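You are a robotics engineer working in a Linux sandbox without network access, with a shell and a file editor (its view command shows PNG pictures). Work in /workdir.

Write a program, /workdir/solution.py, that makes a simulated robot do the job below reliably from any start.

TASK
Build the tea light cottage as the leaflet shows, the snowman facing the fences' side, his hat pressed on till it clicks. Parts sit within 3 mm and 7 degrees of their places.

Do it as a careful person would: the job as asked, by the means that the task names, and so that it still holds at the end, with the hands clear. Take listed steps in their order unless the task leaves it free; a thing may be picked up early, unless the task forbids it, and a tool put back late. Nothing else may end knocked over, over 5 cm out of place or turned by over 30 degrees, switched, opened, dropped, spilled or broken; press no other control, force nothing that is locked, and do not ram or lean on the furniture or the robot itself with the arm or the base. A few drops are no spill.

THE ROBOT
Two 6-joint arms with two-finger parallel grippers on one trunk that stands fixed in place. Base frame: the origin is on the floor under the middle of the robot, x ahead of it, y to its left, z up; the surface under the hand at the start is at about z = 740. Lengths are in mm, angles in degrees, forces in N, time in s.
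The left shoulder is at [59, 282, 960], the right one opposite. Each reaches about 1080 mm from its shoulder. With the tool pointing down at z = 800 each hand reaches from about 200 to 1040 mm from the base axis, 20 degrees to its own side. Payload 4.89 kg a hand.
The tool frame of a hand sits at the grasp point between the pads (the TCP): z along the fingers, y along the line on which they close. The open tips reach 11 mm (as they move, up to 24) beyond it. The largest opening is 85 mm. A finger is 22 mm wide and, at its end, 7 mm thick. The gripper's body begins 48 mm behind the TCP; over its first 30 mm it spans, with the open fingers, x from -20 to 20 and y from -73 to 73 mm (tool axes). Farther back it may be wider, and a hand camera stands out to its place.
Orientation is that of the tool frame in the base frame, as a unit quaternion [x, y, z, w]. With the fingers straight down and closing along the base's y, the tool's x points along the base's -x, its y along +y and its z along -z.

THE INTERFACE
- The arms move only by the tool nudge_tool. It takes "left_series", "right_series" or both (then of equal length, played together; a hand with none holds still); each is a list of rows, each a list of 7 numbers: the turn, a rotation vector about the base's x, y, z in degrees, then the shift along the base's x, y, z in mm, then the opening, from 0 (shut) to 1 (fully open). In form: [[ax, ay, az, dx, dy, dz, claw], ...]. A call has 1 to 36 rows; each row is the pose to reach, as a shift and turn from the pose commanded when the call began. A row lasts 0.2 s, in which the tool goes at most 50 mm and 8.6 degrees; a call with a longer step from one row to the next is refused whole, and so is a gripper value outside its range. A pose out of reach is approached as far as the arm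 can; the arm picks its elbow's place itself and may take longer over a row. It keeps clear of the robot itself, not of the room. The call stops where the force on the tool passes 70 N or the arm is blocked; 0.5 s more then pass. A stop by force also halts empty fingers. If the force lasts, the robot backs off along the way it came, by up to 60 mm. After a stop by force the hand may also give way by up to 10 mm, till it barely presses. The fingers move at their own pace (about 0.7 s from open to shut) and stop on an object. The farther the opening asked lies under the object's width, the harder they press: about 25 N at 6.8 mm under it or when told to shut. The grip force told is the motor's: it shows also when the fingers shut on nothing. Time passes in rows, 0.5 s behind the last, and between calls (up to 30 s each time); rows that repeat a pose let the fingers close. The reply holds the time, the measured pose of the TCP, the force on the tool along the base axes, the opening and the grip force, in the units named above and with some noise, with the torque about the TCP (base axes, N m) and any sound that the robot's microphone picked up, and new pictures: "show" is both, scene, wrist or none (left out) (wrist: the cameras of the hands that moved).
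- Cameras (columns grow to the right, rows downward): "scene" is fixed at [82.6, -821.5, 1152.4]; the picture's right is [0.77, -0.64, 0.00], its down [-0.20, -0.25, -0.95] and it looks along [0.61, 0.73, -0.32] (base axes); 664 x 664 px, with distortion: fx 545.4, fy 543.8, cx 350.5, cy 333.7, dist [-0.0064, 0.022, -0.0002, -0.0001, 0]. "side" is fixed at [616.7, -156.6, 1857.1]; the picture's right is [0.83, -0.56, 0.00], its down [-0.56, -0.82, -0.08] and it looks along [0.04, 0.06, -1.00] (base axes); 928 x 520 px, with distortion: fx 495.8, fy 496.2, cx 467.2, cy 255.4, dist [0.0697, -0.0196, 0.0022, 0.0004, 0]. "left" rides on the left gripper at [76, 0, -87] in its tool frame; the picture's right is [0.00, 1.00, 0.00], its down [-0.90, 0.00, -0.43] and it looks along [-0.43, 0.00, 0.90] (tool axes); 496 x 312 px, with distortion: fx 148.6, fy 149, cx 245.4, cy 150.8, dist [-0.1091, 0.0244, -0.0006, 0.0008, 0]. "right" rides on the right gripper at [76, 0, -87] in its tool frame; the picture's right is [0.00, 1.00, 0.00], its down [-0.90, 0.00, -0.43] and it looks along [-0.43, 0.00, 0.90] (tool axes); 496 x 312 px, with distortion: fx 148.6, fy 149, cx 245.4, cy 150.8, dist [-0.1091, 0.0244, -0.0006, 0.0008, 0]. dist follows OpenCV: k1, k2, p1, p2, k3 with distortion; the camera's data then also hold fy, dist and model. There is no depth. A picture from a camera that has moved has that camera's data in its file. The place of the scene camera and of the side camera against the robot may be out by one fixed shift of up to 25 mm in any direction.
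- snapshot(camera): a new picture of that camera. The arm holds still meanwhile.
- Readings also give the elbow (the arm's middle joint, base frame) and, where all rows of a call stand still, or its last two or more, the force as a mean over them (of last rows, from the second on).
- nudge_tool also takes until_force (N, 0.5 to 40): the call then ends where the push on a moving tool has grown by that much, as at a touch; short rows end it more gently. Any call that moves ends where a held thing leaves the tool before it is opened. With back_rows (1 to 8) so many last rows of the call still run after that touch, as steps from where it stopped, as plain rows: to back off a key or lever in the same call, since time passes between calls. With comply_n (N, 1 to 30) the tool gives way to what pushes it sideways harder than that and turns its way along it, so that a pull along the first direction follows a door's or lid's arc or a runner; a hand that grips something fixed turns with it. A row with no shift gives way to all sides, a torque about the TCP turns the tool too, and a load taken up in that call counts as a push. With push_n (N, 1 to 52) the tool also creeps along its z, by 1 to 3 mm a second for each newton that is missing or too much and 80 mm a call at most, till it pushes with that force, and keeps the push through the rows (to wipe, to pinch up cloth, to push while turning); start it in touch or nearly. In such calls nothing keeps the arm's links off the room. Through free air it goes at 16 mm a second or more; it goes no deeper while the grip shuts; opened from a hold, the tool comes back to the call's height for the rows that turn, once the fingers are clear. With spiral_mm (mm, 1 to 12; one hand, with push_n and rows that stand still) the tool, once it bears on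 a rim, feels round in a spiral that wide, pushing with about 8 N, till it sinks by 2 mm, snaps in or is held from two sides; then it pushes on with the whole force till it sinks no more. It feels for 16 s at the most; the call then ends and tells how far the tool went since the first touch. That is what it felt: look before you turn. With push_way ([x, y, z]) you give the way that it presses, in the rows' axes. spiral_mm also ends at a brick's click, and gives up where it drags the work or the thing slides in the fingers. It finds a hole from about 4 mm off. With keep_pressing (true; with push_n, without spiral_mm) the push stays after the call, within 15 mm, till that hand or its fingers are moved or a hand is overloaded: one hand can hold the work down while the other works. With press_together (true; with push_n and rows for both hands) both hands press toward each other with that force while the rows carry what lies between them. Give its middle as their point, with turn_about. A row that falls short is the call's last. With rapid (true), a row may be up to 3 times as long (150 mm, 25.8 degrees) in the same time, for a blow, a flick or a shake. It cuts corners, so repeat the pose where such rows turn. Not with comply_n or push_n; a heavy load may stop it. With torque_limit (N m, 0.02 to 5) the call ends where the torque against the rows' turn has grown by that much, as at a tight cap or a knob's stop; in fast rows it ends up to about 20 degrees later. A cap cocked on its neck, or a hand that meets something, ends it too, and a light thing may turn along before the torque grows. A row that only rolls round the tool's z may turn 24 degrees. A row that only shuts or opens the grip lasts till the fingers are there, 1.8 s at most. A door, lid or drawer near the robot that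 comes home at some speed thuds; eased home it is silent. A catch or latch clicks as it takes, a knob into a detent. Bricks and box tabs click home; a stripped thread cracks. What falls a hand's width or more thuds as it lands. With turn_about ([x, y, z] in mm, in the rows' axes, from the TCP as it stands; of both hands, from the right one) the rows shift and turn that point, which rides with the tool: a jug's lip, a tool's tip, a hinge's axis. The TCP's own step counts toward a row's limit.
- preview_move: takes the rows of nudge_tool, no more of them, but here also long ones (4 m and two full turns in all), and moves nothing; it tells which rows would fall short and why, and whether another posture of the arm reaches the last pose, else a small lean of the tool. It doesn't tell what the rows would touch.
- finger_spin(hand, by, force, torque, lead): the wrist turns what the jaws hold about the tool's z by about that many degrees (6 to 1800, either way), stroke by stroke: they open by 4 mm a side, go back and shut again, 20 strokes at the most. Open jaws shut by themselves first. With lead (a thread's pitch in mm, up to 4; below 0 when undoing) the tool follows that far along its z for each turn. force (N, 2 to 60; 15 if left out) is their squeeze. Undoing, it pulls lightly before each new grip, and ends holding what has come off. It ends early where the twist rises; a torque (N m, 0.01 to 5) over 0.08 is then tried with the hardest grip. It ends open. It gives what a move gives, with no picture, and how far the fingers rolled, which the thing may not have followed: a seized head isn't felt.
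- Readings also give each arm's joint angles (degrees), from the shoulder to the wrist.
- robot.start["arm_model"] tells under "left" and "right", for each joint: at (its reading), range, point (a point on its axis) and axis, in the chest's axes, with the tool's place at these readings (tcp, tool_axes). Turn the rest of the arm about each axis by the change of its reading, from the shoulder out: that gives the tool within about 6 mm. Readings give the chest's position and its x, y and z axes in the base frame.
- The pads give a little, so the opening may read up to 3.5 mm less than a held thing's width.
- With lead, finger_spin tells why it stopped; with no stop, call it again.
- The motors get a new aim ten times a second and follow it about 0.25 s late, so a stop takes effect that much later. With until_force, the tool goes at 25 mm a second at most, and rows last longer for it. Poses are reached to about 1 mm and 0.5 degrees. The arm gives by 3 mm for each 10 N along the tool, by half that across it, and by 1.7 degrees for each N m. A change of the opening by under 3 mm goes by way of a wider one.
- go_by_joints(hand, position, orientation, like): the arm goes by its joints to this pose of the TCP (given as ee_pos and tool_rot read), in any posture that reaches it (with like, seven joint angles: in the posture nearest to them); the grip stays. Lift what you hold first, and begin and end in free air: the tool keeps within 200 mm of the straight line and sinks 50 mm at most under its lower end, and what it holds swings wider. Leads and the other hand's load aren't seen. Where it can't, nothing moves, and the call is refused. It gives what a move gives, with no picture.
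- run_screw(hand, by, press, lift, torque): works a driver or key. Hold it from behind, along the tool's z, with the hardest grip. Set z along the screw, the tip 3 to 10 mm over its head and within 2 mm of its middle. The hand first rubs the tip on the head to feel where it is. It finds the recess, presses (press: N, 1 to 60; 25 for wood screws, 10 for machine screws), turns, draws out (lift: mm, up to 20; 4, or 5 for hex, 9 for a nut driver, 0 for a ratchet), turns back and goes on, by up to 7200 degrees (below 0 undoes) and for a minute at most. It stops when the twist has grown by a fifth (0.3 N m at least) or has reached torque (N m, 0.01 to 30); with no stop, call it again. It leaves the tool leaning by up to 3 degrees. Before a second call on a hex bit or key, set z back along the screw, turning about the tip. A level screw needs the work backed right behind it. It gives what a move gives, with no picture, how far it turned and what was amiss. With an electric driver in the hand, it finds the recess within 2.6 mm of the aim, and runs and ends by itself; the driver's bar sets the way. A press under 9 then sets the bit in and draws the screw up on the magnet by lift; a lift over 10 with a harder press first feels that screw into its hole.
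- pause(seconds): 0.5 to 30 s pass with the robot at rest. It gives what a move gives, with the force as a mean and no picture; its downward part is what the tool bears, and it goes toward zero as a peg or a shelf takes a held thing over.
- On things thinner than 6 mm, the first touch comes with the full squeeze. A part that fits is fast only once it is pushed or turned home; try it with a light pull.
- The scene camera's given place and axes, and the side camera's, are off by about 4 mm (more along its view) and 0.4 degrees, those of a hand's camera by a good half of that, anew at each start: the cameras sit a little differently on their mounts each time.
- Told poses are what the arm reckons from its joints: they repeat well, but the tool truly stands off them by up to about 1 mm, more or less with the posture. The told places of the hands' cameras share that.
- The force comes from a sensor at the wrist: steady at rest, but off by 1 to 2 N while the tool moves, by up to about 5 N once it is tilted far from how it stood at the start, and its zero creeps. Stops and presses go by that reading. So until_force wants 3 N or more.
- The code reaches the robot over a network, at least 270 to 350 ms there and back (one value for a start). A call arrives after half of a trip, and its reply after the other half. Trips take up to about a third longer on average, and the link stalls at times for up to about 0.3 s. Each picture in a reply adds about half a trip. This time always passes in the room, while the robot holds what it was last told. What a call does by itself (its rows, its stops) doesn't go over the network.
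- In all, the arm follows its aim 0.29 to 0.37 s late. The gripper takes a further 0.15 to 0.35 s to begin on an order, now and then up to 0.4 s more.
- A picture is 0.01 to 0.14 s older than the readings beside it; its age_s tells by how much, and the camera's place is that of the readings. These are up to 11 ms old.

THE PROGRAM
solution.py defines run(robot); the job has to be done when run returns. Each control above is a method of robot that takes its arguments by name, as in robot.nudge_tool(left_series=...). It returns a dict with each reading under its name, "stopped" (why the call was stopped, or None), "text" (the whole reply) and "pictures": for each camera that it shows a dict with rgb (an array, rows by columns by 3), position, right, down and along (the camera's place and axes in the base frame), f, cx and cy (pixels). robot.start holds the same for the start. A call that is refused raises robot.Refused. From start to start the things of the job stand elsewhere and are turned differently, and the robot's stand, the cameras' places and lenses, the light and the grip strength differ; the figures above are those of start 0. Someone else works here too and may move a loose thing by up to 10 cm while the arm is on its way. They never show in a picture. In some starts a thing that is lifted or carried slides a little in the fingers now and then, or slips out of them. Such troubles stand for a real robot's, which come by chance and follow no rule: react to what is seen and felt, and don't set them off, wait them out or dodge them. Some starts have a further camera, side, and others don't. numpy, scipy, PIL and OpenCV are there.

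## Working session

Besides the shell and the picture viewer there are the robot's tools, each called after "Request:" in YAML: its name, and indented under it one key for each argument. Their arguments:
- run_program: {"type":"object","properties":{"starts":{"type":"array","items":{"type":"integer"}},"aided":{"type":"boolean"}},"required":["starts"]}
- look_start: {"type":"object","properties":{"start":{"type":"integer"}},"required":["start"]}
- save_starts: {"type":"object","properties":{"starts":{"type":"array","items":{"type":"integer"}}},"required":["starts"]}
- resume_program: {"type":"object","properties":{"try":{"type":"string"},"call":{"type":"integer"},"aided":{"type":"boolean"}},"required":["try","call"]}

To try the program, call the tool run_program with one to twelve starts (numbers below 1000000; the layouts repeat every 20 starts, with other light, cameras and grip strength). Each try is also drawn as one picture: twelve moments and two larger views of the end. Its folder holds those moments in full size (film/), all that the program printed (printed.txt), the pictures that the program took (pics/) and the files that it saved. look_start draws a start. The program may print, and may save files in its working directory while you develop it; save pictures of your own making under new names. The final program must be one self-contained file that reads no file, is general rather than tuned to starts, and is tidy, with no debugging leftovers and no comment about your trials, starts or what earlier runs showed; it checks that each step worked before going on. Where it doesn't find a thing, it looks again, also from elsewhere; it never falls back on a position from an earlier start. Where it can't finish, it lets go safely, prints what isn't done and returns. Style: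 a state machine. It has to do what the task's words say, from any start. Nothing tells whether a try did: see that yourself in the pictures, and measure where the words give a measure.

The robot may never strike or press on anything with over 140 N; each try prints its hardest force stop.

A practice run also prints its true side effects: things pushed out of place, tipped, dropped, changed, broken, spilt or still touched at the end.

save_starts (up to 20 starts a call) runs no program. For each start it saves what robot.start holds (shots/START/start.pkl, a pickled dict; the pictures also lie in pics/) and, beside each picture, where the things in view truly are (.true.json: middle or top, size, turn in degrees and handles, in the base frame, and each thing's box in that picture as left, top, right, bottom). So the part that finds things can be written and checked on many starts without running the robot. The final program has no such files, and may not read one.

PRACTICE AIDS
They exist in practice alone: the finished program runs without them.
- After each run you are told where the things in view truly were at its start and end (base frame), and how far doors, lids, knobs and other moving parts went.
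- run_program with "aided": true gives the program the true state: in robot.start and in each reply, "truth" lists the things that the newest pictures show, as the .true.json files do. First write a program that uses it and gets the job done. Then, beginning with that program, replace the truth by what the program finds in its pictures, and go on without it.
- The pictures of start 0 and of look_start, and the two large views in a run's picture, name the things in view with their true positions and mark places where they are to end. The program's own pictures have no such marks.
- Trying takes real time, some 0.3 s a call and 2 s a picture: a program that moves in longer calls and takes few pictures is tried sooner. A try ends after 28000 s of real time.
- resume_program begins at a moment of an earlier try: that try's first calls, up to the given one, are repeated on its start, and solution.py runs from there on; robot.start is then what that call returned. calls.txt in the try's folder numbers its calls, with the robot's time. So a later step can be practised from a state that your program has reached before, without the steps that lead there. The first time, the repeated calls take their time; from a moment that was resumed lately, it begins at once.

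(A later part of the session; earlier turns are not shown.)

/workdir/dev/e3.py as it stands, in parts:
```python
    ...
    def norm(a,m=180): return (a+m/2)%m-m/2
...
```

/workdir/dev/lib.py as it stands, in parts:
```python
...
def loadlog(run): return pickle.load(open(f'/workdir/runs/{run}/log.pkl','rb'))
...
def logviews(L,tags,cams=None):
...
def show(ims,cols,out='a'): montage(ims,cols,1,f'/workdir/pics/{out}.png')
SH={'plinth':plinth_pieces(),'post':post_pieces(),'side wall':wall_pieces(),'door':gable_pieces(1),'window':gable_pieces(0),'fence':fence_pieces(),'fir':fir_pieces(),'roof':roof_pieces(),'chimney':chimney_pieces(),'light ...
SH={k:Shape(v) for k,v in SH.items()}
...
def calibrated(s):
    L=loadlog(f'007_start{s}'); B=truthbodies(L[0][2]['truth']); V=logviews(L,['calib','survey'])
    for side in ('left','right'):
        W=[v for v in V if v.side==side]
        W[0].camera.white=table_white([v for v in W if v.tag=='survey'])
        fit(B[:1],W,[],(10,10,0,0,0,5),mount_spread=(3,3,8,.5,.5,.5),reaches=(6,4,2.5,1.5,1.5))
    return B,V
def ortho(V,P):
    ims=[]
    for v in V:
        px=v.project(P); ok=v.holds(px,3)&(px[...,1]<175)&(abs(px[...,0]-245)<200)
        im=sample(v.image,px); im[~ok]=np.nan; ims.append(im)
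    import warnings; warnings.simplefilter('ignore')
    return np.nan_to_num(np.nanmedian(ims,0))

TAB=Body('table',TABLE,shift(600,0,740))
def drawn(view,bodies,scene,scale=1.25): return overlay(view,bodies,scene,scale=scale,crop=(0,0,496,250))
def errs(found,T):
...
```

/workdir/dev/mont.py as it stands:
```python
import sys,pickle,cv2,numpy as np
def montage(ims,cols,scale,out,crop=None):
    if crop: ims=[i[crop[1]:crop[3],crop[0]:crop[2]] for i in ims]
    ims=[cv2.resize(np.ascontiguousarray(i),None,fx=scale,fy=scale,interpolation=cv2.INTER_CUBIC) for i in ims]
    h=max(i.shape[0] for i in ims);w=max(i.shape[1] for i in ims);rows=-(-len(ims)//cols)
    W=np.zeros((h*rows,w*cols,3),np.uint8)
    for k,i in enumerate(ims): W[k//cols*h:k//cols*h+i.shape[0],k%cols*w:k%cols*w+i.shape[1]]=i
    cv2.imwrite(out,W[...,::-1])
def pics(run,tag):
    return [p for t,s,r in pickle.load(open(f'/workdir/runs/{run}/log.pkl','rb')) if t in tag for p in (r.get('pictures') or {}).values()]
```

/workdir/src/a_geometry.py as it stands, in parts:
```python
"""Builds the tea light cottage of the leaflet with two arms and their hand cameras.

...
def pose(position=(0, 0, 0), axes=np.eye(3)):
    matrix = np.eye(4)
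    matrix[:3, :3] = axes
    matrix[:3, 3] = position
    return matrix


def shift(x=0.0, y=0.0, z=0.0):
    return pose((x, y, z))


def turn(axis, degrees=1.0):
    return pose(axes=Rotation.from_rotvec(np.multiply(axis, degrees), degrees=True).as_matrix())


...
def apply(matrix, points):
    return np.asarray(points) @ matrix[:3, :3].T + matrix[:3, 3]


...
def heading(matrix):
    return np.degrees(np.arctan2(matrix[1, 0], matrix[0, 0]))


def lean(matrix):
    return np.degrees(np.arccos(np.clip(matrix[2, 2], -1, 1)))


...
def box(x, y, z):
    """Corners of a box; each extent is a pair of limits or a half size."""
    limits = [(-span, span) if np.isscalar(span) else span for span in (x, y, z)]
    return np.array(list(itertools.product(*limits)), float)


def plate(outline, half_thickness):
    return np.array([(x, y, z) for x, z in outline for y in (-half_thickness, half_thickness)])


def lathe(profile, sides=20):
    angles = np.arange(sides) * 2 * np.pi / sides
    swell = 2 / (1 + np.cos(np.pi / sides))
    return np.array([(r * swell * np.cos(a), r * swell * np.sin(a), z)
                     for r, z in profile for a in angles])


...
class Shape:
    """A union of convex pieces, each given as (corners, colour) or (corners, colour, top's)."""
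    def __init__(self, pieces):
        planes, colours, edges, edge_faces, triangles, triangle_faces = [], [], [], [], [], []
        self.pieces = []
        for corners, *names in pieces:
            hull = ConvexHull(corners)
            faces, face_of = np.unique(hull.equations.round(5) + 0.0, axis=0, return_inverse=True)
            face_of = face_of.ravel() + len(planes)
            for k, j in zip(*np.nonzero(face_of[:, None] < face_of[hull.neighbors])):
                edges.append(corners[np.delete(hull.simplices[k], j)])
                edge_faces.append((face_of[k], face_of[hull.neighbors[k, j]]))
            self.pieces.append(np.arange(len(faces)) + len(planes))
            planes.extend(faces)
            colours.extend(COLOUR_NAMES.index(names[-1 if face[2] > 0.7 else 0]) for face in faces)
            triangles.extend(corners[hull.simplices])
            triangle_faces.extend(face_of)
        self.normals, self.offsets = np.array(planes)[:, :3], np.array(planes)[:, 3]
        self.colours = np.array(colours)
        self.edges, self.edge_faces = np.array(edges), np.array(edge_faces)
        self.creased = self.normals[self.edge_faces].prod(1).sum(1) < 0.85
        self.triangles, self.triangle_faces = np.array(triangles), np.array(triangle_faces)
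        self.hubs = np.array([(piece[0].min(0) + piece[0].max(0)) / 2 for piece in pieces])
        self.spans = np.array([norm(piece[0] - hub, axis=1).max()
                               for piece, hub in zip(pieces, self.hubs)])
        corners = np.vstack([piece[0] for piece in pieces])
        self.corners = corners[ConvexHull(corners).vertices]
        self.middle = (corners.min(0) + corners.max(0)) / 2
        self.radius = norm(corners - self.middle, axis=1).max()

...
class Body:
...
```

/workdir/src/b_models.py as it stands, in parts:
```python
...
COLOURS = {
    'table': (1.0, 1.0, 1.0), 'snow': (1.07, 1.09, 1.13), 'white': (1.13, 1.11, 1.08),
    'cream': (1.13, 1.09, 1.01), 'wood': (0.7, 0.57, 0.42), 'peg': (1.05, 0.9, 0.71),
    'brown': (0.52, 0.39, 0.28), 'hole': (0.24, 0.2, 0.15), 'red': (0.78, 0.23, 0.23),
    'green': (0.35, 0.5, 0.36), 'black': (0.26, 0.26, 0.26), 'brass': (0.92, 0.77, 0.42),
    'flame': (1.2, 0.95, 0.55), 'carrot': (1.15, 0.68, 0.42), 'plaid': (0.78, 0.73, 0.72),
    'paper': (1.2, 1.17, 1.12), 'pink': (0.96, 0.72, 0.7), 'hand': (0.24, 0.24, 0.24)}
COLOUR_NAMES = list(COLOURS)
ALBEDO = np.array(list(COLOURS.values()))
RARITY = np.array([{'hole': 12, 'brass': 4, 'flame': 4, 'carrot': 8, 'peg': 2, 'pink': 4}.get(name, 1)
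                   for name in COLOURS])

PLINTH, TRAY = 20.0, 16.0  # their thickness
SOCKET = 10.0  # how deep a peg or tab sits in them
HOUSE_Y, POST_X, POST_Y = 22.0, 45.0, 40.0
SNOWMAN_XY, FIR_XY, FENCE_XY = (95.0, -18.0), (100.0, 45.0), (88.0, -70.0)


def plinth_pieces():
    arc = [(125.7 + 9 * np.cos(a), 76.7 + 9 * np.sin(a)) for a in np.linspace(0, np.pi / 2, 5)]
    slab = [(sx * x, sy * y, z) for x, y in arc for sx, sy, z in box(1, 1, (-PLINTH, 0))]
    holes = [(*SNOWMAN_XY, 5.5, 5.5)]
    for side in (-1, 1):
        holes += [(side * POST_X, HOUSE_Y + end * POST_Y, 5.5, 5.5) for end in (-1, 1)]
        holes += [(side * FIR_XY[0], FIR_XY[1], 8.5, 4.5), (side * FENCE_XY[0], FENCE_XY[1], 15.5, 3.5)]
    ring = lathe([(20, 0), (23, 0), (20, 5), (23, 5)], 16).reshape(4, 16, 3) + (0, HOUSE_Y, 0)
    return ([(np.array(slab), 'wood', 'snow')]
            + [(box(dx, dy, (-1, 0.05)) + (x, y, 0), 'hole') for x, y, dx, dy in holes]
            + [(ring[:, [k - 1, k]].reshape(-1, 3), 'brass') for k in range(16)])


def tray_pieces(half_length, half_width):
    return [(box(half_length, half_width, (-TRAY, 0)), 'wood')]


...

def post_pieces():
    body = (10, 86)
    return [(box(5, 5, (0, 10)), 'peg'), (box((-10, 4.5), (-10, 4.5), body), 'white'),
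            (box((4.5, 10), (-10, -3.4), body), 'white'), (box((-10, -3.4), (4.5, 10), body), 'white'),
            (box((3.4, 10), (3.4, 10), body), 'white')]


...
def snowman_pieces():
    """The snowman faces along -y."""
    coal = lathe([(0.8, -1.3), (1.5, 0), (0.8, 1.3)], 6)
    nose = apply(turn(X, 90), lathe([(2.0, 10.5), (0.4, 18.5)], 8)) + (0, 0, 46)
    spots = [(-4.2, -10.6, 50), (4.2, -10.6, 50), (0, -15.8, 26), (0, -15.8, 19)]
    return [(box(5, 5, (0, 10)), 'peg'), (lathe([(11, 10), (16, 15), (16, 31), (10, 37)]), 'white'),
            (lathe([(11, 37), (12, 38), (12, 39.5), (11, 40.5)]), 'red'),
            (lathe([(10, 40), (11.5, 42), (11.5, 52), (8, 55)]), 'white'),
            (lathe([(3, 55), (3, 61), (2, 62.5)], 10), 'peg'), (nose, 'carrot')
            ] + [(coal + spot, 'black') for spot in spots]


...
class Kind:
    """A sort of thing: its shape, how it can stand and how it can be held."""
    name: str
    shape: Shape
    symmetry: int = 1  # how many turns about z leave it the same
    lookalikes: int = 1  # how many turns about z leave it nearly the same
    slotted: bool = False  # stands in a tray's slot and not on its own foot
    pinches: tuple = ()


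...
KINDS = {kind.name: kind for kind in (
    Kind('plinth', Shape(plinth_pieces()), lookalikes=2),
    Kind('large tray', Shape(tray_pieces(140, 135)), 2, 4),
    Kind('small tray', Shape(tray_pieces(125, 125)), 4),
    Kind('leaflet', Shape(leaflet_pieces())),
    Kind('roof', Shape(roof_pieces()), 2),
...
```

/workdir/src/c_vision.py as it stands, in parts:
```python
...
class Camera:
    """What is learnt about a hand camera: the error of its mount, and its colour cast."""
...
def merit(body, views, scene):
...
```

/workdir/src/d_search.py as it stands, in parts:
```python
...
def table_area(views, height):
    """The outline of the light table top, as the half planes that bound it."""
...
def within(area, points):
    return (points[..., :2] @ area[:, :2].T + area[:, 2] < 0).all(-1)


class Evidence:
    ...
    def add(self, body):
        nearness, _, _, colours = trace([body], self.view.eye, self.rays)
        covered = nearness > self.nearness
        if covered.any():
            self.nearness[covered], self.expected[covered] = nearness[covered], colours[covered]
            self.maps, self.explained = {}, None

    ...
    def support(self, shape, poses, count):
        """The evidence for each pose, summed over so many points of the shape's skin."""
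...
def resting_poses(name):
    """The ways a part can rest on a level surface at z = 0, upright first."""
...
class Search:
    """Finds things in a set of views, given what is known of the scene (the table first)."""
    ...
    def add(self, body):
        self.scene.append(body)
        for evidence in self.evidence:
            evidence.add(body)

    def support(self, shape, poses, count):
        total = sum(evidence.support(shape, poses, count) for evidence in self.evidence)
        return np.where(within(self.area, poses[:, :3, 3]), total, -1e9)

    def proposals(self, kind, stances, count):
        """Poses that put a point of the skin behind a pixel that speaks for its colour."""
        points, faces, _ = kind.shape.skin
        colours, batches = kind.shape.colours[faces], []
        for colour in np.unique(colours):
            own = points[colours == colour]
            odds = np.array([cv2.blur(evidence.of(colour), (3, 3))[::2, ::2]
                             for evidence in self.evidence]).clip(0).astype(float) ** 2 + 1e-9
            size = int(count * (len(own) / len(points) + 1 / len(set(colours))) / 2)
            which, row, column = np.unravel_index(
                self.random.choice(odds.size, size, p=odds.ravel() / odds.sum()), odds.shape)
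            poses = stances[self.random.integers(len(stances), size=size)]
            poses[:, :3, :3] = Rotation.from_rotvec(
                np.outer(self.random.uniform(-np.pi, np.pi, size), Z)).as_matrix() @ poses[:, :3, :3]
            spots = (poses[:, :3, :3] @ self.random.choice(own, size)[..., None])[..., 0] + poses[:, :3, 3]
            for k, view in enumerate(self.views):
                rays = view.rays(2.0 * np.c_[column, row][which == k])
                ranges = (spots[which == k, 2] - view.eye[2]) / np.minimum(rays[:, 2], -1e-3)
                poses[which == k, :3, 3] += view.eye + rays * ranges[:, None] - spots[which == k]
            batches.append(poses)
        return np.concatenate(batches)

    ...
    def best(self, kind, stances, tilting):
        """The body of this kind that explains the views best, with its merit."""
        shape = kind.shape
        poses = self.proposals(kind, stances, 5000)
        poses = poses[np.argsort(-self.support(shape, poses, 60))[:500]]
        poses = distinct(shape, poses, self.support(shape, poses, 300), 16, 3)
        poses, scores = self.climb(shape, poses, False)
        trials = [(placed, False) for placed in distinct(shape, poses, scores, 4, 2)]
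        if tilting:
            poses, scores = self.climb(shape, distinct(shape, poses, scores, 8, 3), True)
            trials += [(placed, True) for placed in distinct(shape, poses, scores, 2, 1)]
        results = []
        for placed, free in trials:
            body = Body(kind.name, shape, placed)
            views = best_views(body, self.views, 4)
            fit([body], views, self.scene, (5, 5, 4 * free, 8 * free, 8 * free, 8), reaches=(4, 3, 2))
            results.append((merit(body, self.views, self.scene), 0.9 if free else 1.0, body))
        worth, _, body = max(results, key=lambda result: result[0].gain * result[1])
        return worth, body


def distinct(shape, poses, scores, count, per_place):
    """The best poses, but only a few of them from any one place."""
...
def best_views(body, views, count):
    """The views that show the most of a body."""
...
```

View /workdir/pics/a.png

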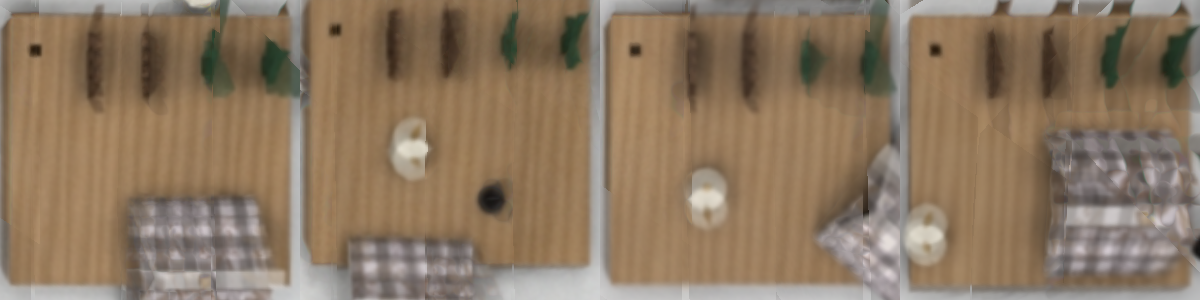

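```bash
cd /workdir; python3 - <<'E'
import re
p='src/b_models.py'; s=open(p).read()
a=s.index('def tray_pieces'); b=s.index('def post_pieces')
s=s[:a]+'''def tray_pieces(half_length, half_width, slots):
    return [(box(half_length, half_width, (-TRAY, 0)), 'wood')] + [
        (apply(slot, box(*SOCKETS[name], (SOCKET - 1, SOCKET + 0.05))), 'hole') for name, slot in slots]


def leaflet_pieces():
    """The leaflet leans back along +x on its stand; its boldest pictures help to find it."""
    pictures = [((-174, -66), (18, 87), 'grey'), ((-148, -90), (36, 86), 'plaid'),
                ((30, 55), (40, 67), 'red'), ((13, 39), (51, 84), 'plaid'),
                ((58, 68), (58, 76), 'green'), ((1, 13), (43, 62), 'green'),
                ((65, 84), (38, 49), 'brown'), ((16, 35), (26, 37), 'brown'),
                ((168, 200), (128, 168), 'pink'), ((88, 120), (113, 168), 'pink'),
                ((-94, -70), (218, 249), 'red'), ((-176, -149), (214, 245), 'pink'),
                ((-87, -72), (136, 149), 'red'), ((74, 88), (138, 152), 'black'),
                ((44, 59), (172, 187), 'black'), ((-78, 196), (282, 301), 'grey')]
    return [(plate([(3.5, 6), (153.5, 266), (220, 0), (8, 0)], 210), 'paper')] + [
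        (apply(turn(Y, 30), box((-0.3 - 0.01 * k, 1), y, z)), colour)
        for k, (y, z, colour) in enumerate(pictures)]


'''+s[b:]
s=s.replace("'paper': (1.2, 1.17, 1.12), ","'paper': (1.2, 1.17, 1.12), 'grey': (0.85, 0.85, 0.85), ")
s=s.replace('''SNOWMAN_XY, FIR_XY, FENCE_XY = (95.0, -18.0), (100.0, 45.0), (88.0, -70.0)
''','''SOCKETS = {'post': (5.5, 5.5), 'snowman': (5.5, 5.5), 'fir': (8.5, 4.5), 'fence': (15.5, 3.5),
           'side wall': (34.5, 3.5), 'door gable': (39.5, 3.5), 'window gable': (39.5, 3.5)}


def spot(x, y, z=-SOCKET, degrees=0):
    return shift(x, y, z) @ turn(Z, degrees)


# The leaflet's steps in their order: each part and its place on the plinth, whose front is -y.
STEPS = [('tea light', spot(0, 22, 0)),
         ('post', spot(-45, -18)), ('post', spot(45, -18, degrees=90)),
         ('post', spot(45, 62, degrees=180)), ('post', spot(-45, 62, degrees=270)),
         ('window gable', spot(0, 62, 0)), ('door gable', spot(0, -18, 0)),
         ('side wall', spot(-45, 22, 0, 90)), ('side wall', spot(45, 22, 0, 90)),
         ('snowman', spot(95, -18)), ('hat', spot(95, -18, 45)),
         ('roof', spot(0, 22, 122)), ('chimney', spot(0, 22, 138.5)),
         ('fir', spot(-100, 45)), ('fir', spot(100, 45)),
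         ('fence', spot(-88, -70)), ('fence', spot(88, -70))]
SLOTS = {
    'small tray': [('post', spot(x, -80)) for x in (-93, -31, 31, 93)] + [
        ('side wall', spot(-60, 10)), ('side wall', spot(60, 10)),
        ('window gable', spot(-60, 85)), ('door gable', spot(60, 85))],
    'large tray': [('snowman', spot(-115, 100))] + [
        (name, spot(x, 85, degrees=90))
        for name, x in (('fence', -60), ('fence', -5), ('fir', 55), ('fir', 115))]}
''')
s=s.replace('HOUSE_Y, POST_X, POST_Y = 22.0, 45.0, 40.0\n','')
a=s.index('    holes = [(*SNOWMAN_XY'); b=s.index('def tray_pieces')
s=s[:a]+'''    holes = [apply(place, box(*SOCKETS[name], (SOCKET - 1, SOCKET + 0.05)))
             for name, place in STEPS if place[2, 3] < 0]
    ring = apply(STEPS[0][1], lathe([(20, 0), (23, 0), (20, 5), (23, 5)], 16)).reshape(4, 16, 3)
    return ([(np.array(slab), 'wood', 'snow')] + [(hole, 'hole') for hole in holes]
            + [(ring[:, [k - 1, k]].reshape(-1, 3), 'brass') for k in range(16)])


'''+s[b:]
s=s.replace("Shape(tray_pieces(140, 135)), 2, 4)","Shape(tray_pieces(140, 135, SLOTS['large tray'])), lookalikes=4)")
s=s.replace("Shape(tray_pieces(125, 125)), 4)","Shape(tray_pieces(125, 125, SLOTS['small tray'])), lookalikes=4)")
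s=s.replace("Kind('leaflet', Shape(leaflet_pieces())),","Kind('leaflet', Shape(leaflet_pieces()), swivel=30),")
s=s.replace("    pinches: tuple = ()\n","    swivel: float = 180  # how far it may be turned from facing the robot\n    pinches: tuple = ()\n")
s=s.replace("for spot in spots]","for place in spots]").replace("(coal + spot, 'black')","(coal + place, 'black')")
s=s.replace("""RARITY = np.array([{'hole': 12, 'brass': 4, 'flame': 4, 'carrot': 8, 'peg': 2, 'pink': 4}.get(name, 1)
                   for name in COLOURS])""","""RARITY = np.array([{'hole': 12, 'brass': 4, 'flame': 4, 'carrot': 8, 'peg': 2, 'paper': 1e-6}.get(name, 1)
                   for name in COLOURS])""")
open(p,'w').write(s)
p='src/a_geometry.py'; s=open(p).read()
s=s.replace("        self.pieces = []\n","        self.source, self.pieces = pieces, []\n")
open(p,'w').write(s)
p='src/d_search.py'; s=open(p).read()
s=s.replace("""            poses[:, :3, :3] = Rotation.from_rotvec(
                np.outer(self.random.uniform(-np.pi, np.pi, size), Z)).as_matrix() @ poses[:, :3, :3]
""","""            turns = np.outer(self.random.uniform(-kind.swivel, kind.swivel, size), Z)
            poses[:, :3, :3] = Rotation.from_rotvec(turns, degrees=True).as_matrix() @ poses[:, :3, :3]
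""")
open(p,'w').write(s)
p='dev/lib.py'; s=open(p).read()
s=s.replace("'big':tray_pieces(140,135),'small':tray_pieces(125,125),","")
open(p,'w').write(s)
E
cd dev; cat > t10.py <<'E'
from lib import *
from dataclasses import replace
ims=[]
def filled(n):
    k=KINDS[n]
    return replace(k,shape=Shape(k.shape.source+[(apply(slot,c),*col) for m,slot in SLOTS.get(n,()) if KINDS[m].slotted for c,*col in KINDS[m].shape.source]))
for s in map(int,sys.argv[1:]):
    B,V=calibrated(s); C=[v for v in V if v.tag=='calib']; V=[v for v in V if v.tag=='survey']; t0=time.time()
    S=Search(V,[TAB],table_area(V,740)); log=[]
    for n in ('plinth','large tray','small tray','leaflet'):
        k=filled(n); t=time.time(); w,b=S.best(k,shift(z=740)@resting_poses(n)[:1],False); log.append(f"{n} {w.gain:.0f}/{w.agreement:.2f} {b.pose[:2,3].round()} {heading(b.pose):.0f} t{time.time()-t:.1f}")
        S.add(Body(n,KINDS[n].shape,b.pose))
        for m,slot in SLOTS.get(n,()):
            if KINDS[m].slotted: S.add(Body(m,KINDS[m].shape,b.pose@slot))
    log.append(' '.join(f"{merit(b,best_views(b,V,3),S.scene).agreement:.2f}" for b in S.scene if b.name in KINDS and KINDS[b.name].slotted))
    for group in (['roof'],['chimney','tea light','snowman','hat']):
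        cand={}
        while group:
            t=time.time()
            for n in set(group)-set(cand):
                k=KINDS[n]; up=resting_poses(n)[0]
                cand[n]=S.best(k,np.array([shift(z=746)@up] if k.slotted else [shift(z=740)@up,shift(z=756)@up]),not k.slotted)
            w,b=max(cand.values(),key=lambda c:c[0].gain); S.add(b); group.remove(b.name)
            cand={n:c for n,c in cand.items() if n!=b.name and norm(c[1].middle-b.middle)>b.shape.radius+20}
            log.append(f"{b.name} {w.gain:.1f}/{w.agreement:.2f}"+(f" {b.pose[:3,3].round()} l{lean(b.pose):.0f}" if b.name in('snowman','hat') else '')+f" t{time.time()-t:.1f}")
    print(s,round(time.time()-t0),'; '.join(log)); print('   ERR',errs(S.scene,loadlog(f'007_start{s}')[0][2]['truth']),flush=True)
    ims+=[drawn(v,S.scene[1:],[TAB]) for v in (V[3],C[1],V[8])]
show(ims,3,'s'+sys.argv[1])
E
export OMP_NUM_THREADS=1 OPENBLAS_NUM_THREADS=1; python3 t10.py 0 1 > /tmp/a.txt 2>&1 & python3 t10.py 2 3; wait; cat /tmp/a.txt
```

```text
2 17 plinth 1126/0.81 [705. -36.] -89 t2.2; large tray 9799/0.94 [ 661. -335.] 0 t1.6; small tray 18237/0.97 [620. 277.] -77 t1.9; leaflet 661/0.49 [837. -23.] 1 t2.1; 0.78 0.85 0.96 0.97 0.90 0.93 0.91 0.91 0.97 0.97 0.95 0.94; roof 554.7/0.75 t2.0; chimney 449.5/0.95 t4.8; hat 295.4/0.95 [491. -76. 740.] l0 t0.0; tea light 123.5/0.96 t0.0; snowman 19.9/0.63 [ 453. -201.  740.] l0 t0.0
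   ERR []
3 20 plinth 31/0.53 [630. 139.] 16 t1.8; large tray 8406/0.89 [ 759. -185.] 1 t2.2; small tray 11298/0.96 [715. 414.] -98 t1.6; leaflet 103/0.46 [852. -95.] -34 t2.8; 0.79 0.81 0.93 0.85 0.80 0.89 0.93 0.96 0.97 0.97 0.97 0.88; roof 286.0/0.65 t2.6; chimney 367.8/0.96 t6.7; tea light 114.7/0.95 t0.0; snowman 20.2/0.59 [ 770. -423.  740.] l0 t0.0; hat 0.0/0.00 [930. -20. 740.] l0 t0.0
   ERR ['plinth [-0.8 -0.1  0.5] yaw180 lean0/0']
0 18 plinth 1528/0.90 [609.   9.] -9 t2.2; large tray 8557/0.90 [ 712. -335.] -0 t2.0; small tray 17668/0.97 [666. 266.] -95 t1.6; leaflet -1033/0.30 [ 802. -327.] -43 t2.9; 0.84 0.80 0.96 0.96 0.91 0.95 0.95 0.88 0.97 0.97 0.91 0.95; roof 328.1/0.69 t1.9; chimney 290.7/0.95 t5.3; hat 208.7/0.96 [ 670. -133.  740.] l0 t0.0; tea light 137.2/0.84 t0.0; snowman 28.7/0.71 [ 524. -273.  740.] l0 t0.1
   ERR []
1 19 plinth 985/0.82 [719.  63.] -92 t2.1; large tray 12224/0.95 [ 711. -234.] -0 t1.7; small tray 13095/0.97 [671. 374.] -90 t2.1; leaflet 612/0.48 [869.   1.] 1 t2.9; 0.84 0.82 0.97 0.97 0.83 0.90 0.96 0.97 0.98 0.97 0.95 0.92; roof 568.7/0.73 t2.1; chimney 254.8/0.92 t5.9; hat 136.8/0.94 [ 751. -304.  756.] l0 t0.0; tea light 103.9/0.94 t0.0; snowman 90.3/0.83 [586. -48. 740.] l0 t0.0
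   ERR []
```

View /workdir/pics/s0.png

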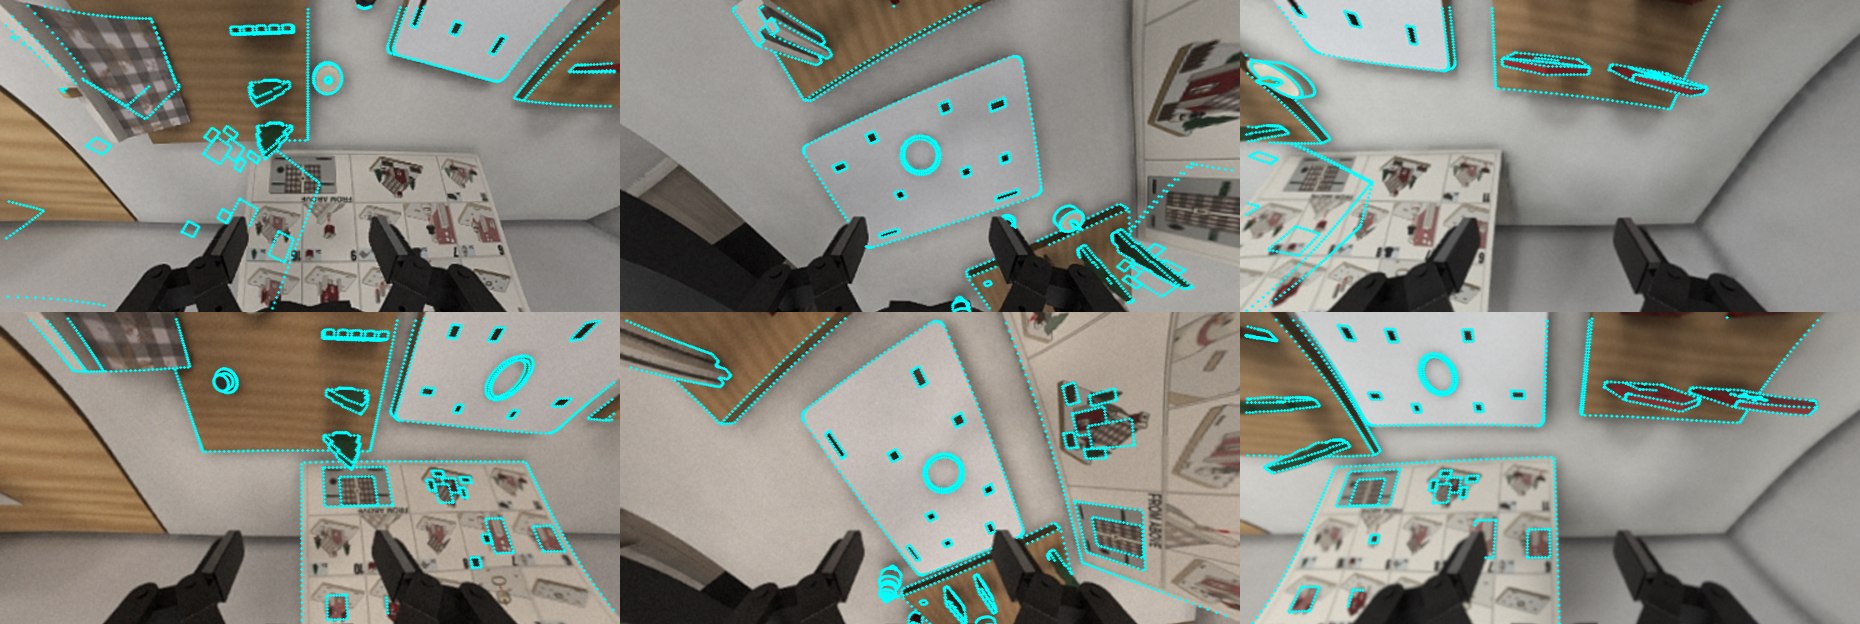

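```bash
cd /workdir; python3 - <<'E'
p='src/d_search.py'; s=open(p).read()
s=s.replace('''        worth, _, body = max(results, key=lambda result: result[0].gain * result[1])
        return worth, body
''','''        body = max(results, key=lambda result: result[0].gain * result[1])[2]
        body.pose = likeliest_turn(body, best_views(body, self.views, 4), self.scene)
        return merit(body, self.views, self.scene), body
''')
s+='''

def likeliest_turn(body, views, scene):
    """The body's pose, turned to that one of its nearly equal aspects which the views show."""
    scene = [other for other in scene if other is not body]
    count = KINDS[body.name].lookalikes
    trials = [body.at(body.pose @ turn(Z, 360 * k / count)) for k in range(count)]
    if count > 1:
        trials.sort(key=lambda trial: -merit(trial, views, scene).gain)
    return trials[0].pose
'''
open(p,'w').write(s)
p='dev/t10.py'; s=open(p).read()
s=s.replace("for n in ('plinth','large tray','small tray','leaflet'):","for n in ('large tray','small tray','plinth','roof','leaflet'):")
s=s.replace("w,b=S.best(k,shift(z=740)@resting_poses(n)[:1],False);","w,b=S.best(k,shift(z=740)@resting_poses(n)[:1],False) if n!='roof' else S.best(k,np.array([shift(z=z)@resting_poses(n)[0] for z in (740,748,756)]),True);")
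s=s.replace("for group in (['roof'],['chimney','tea light','snowman','hat']):","for group in (['chimney','tea light','snowman','hat'],):")
s=s.replace("""log.append(f"{n} {w.gain:.0f}/{w.agreement:.2f} {b.pose[:2,3].round()} {heading(b.pose):.0f} t{time.time()-t:.1f}")""","""log.append(f"{n[:5]} {w.gain:.0f}/{w.agreement:.2f}"+(f" {b.pose[:2,3].round()} {heading(b.pose):.0f}" if n=='leaflet' else ''))""")
s=s.replace("""log.append(' '.join(f"{merit(b,best_views(b,V,3),S.scene).agreement:.2f}" for b in S.scene if b.name in KINDS and KINDS[b.name].slotted))""","""log.append('min %.2f'%min(merit(b,best_views(b,V,3),S.scene).agreement for b in S.scene if b.name in KINDS and KINDS[b.name].slotted))""")
s=s.replace("""+f" t{time.time()-t:.1f}")""",")")
open(p,'w').write(s)
E
cd dev; export OMP_NUM_THREADS=1 OPENBLAS_NUM_THREADS=1; python3 t10.py 0 1 2 3 4 5 > /tmp/a.txt 2>&1 & python3 t10.py 6 8 9 14 17 19; wait; cat /tmp/a.txt
```

```text
6 21 large 10226/0.91; small 18031/0.97; plint 1187/0.90; roof 1229/0.84; leafl 777/0.51 [823.   4.] 2; min 0.81; chimney 251.0/0.97; hat 124.7/0.96 [ 448. -326.  740.] l0; tea light 52.7/0.80; snowman -10.5/0.22 [ 803. -255.  756.] l0
   ERR []
8 19 large 10000/0.91; small 17108/0.97; plint 1001/0.88; roof 1056/0.83; leafl 533/0.51 [825.  -3.] -1; min 0.81; chimney 270.1/0.97; hat 203.9/0.98 [490.  84. 740.] l0; tea light 57.6/0.78; snowman -9.8/0.06 [871. 182. 757.] l16
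   ERR []
9 22 large 10504/0.90; small 18647/0.96; plint 1705/0.89; roof 1120/0.80; leafl 1204/0.49 [776. -35.] 3; min 0.77; chimney 486.2/0.93; hat 180.9/0.93 [ 534. -503.  740.] l0; tea light 43.7/0.83; snowman -9.3/-0.00 [791. 173. 732.] l9
   ERR []
14 21 large 10754/0.94; small 17162/0.96; plint 612/0.87; roof 779/0.81; leafl 594/0.52 [777.   6.] 1; min 0.75; hat 115.4/0.90 [ 453. -253.  740.] l0; snowman 83.4/0.77 [ 740. -168.  740.] l0; tea light 43.2/0.79; chimney -3.1/0.45
   ERR ['chimney [400.8   0.4   2.5] yaw-1 lean16/0']
17 18 large 11765/0.93; small 15225/0.97; plint 1359/0.88; roof 633/0.75; leafl 1099/0.53 [756. 121.] -6; min 0.71; chimney 365.0/0.94; hat 288.2/0.98 [480. -64. 740.] l0; tea light 28.1/0.58; snowman -16.8/-0.13 [824. 318. 764.] l26
   ERR ['tea light [ 0.   1.1 -7. ] yaw0 lean0/36']
19 23 large 10763/0.95; small 15081/0.96; plint 1202/0.90; roof 629/0.77; leafl -255/0.22 [914. 136.] -7; min 0.83; hat 255.9/0.97 [720. -26. 740.] l0; tea light 45.7/0.83; snowman 25.2/0.75 [ 511. -321.  740.] l0; chimney -15.8/0.17
   ERR ['chimney [-25.1 252.8  25.6] yaw38 lean36/85']
0 20 large 8557/0.90; small 17669/0.97; plint 1527/0.90; roof 1316/0.82; leafl 691/0.50 [872. -88.] -0; min 0.80; chimney 290.6/0.95; hat 208.8/0.96 [ 670. -133.  740.] l0; tea light 136.6/0.84; snowman 31.3/0.74 [ 524. -273.  740.] l0
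   ERR []
1 18 large 12187/0.95; small 13098/0.97; plint 1021/0.87; roof 568/0.73; leafl 612/0.48 [869.   1.] 1; min 0.82; chimney 254.6/0.92; hat 136.7/0.94 [ 751. -304.  756.] l0; tea light 103.7/0.94; snowman 94.4/0.84 [586. -48. 740.] l0
   ERR []
2 22 large 9725/0.94; small 18237/0.97; plint 1197/0.86; roof 453/0.70; leafl 661/0.49 [837. -23.] 1; min 0.78; chimney 449.6/0.95; hat 295.2/0.95 [491. -76. 740.] l0; tea light 123.6/0.96; snowman 20.1/0.63 [ 453. -201.  740.] l0
   ERR ['roof [-2.1 -0.4  8.2] yaw-1 lean0/7']
3 21 large 8407/0.89; small 11279/0.96; plint 1135/0.92; roof 1592/0.86; leafl 451/0.47 [923. 117.] -2; min 0.79; chimney 367.8/0.96; tea light 114.7/0.95; hat 98.9/0.86 [ 924. -282.  745.] l36; snowman 20.2/0.59 [ 770. -423.  740.] l0
   ERR []
4 19 large 11216/0.95; small 17914/0.97; plint 1169/0.89; roof 605/0.77; leafl 915/0.52 [777. -26.] 2; min 0.78; hat 149.6/0.98 [437.  22. 740.] l0; tea light 76.6/0.90; snowman 40.7/0.81 [392. -90. 740.] l0; chimney -84.8/0.17
   ERR ['chimney [364.9 264.3  -6.9] yaw-40 lean6/0']
5 21 large 12555/0.95; small 16963/0.96; plint 1497/0.90; roof 758/0.75; leafl 1161/0.52 [781.  79.] -0; min 0.78; chimney 553.3/0.95; hat 138.5/0.91 [ 608. -437.  740.] l0; tea light 77.5/0.88; snowman 44.7/0.78 [ 370. -147.  740.] l0
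   ERR []
```

```bash
cd /workdir/dev; cat > t13.py <<'E'
from lib import *
ims=[]
for s in map(int,sys.argv[1:]):
    B,V=calibrated(s); V=[v for v in V if v.tag=='survey']
    A=table_area(V,740)
    g=np.mgrid[-700:600:2.5,250:1100:2.5]; Q=np.dstack([g[1].T[::-1,::-1],g[0].T[::-1,::-1],0*g[0].T+750])
    im=(ortho(V,Q)*200).clip(0,255).astype('u1'); im[~within(A,Q)]//=2
    ims.append(im)
show(ims,3)
E
python3 t13.py 4 6 8 9 14 17
```

```text
(no output)
```

View /workdir/pics/a.png

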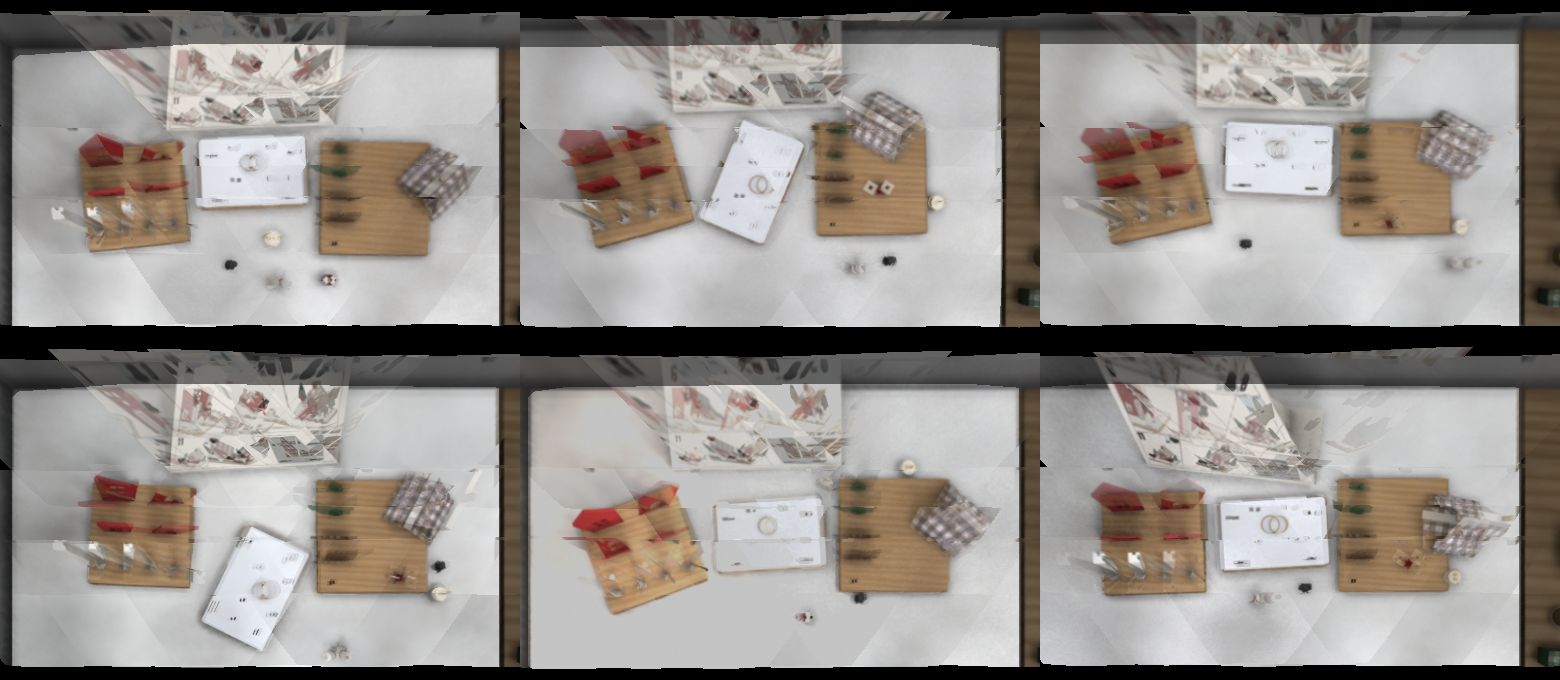

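```bash
cd /workdir/dev; cat > t14.py <<'E'
from lib import *
from dataclasses import replace
def filled(n):
    k=KINDS[n]
    return replace(k,shape=Shape(k.shape.source+[(apply(slot,c),*col) for m,slot in SLOTS.get(n,()) if KINDS[m].slotted for c,*col in KINDS[m].shape.source]))
for s in map(int,sys.argv[1:]):
    B,V=calibrated(s); V=[v for v in V if v.tag=='survey']
    S=Search(V,[TAB],table_area(V,740))
    for n in ('large tray','small tray','plinth','roof','leaflet'):
        w,b=S.best(filled(n),shift(z=740)@resting_poses(n)[:1],False) if n!='roof' else S.best(KINDS[n],np.array([shift(z=z)@resting_poses(n)[0] for z in (740,748,756)]),True)
        S.add(Body(n,KINDS[n].shape,b.pose))
        for m,slot in SLOTS.get(n,()):
            if KINDS[m].slotted: S.add(Body(m,KINDS[m].shape,b.pose@slot))
    pickle.dump(([(b.name,b.pose) for b in S.scene[1:]],{v.side:(v.camera.mount,v.camera.white) for v in V}),open(f'/workdir/cache/big{s}.pkl','wb'))
E
cat >> lib.py <<'E'
def cached(s,tags=('survey',)):
    bodies,cams=pickle.load(open(f'/workdir/cache/big{s}.pkl','rb')); L=loadlog(f'007_start{s}')
    return [TAB]+[Body(n,KINDS[n].shape,p) for n,p in bodies],logviews(L,tags,{k:Camera(*c) for k,c in cams.items()}),L[0][2]['truth']
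E
export OMP_NUM_THREADS=1 OPENBLAS_NUM_THREADS=1; python3 t14.py 0 1 2 3 4 5 & python3 t14.py 6 8 9 14 17 19; wait
cat > t15.py <<'E'
from lib import *
ims=[]
for s,n,xy in ((6,'snowman',(432,-240)),(8,'snowman',(440,-455)),(4,'chimney',(400,-222))):
    scene,V,T=cached(s); S=Search(V,scene,table_area(V,740)); k=KINDS[n]
    P=np.array([shift(xy[0]+dx,xy[1]+dy,740)@turn(Z,a) for dx in range(-20,21,4) for dy in range(-20,21,4) for a in range(0,360,40)])
    sc=S.support(k.shape,P,300); print(s,n,'true',sc.max(),P[sc.argmax()][:3,3],[round(e.support(k.shape,P[[sc.argmax()]],300)[0]) for e in S.evidence],merit(Body(n,k.shape,P[sc.argmax()]),V,scene))
    P=S.proposals(k,np.array([shift(z=740),shift(z=756)]),5000); print('  near',(norm(P[:,:2,3]-xy,axis=1)<15).sum())
    sc=S.support(k.shape,P,300); D=distinct(k.shape,P,sc,8,1); print('  ',[(tuple(p[:3,3].round().tolist()),round(S.support(k.shape,p[None],300)[0])) for p in D])
    for i in (0,3):
        e=S.evidence[i]; ims.append(np.dstack([e.of(COLOUR_NAMES.index(c))*127+128 for c in ('red','white','white')]).clip(0,255).astype('u1'))
    ims.append(V[0].rgb)
show(ims,3)
E
python3 t15.py
```

```text
6 snowman true 316.48345031151166 [ 428. -224.  740.] [-3, 0, 0, 0, 0, 225, 0, 0, 0, 95] Merit(gain=np.float64(-17.092513190629962), agreement=np.float64(0.19510835029238804), energy=np.float64(27.313348367262947))
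  near 16
   [((849.0, 205.0, 756.0), 462), ((839.0, 213.0, 740.0), 380), ((571.0, -436.0, 740.0), 322), ((801.0, -253.0, 756.0), 294), ((426.0, -219.0, 740.0), 272), ((834.0, 192.0, 740.0), 270), ((852.0, 184.0, 756.0), 258), ((846.0, -183.0, 740.0), 254)]
8 snowman true 305.86314666794664 [ 440. -435.  740.] [193, 0, 0, 0, 0, 113, 0, 0, 0, 0] Merit(gain=np.float64(-2.513054158464241), agreement=np.float64(0.4070911937208681), energy=np.float64(12.589510671271832))
  near 5
   [((862.0, 194.0, 756.0), 403), ((533.0, -275.0, 740.0), 323), ((434.0, -425.0, 740.0), 315), ((846.0, 187.0, 740.0), 300), ((529.0, -441.0, 740.0), 282), ((904.0, 217.0, 740.0), 280), ((885.0, 213.0, 756.0), 271), ((855.0, 207.0, 740.0), 269)]
4 chimney true 120.57506983575826 [ 400. -218.  740.] [23, 0, 0, 0, 0, 53, 0, 0, 0, 45] Merit(gain=np.float64(85.2855964454381), agreement=np.float64(0.7653346308599002), energy=np.float64(159.4464251167704))
  near 30
   [((763.0, -72.0, 740.0), 156), ((761.0, 32.0, 740.0), 131), ((765.0, -48.0, 740.0), 117), ((390.0, -83.0, 740.0), 106), ((404.0, -211.0, 740.0), 100), ((760.0, 12.0, 740.0), 96), ((759.0, 74.0, 740.0), 96), ((771.0, -105.0, 740.0), 83)]
```

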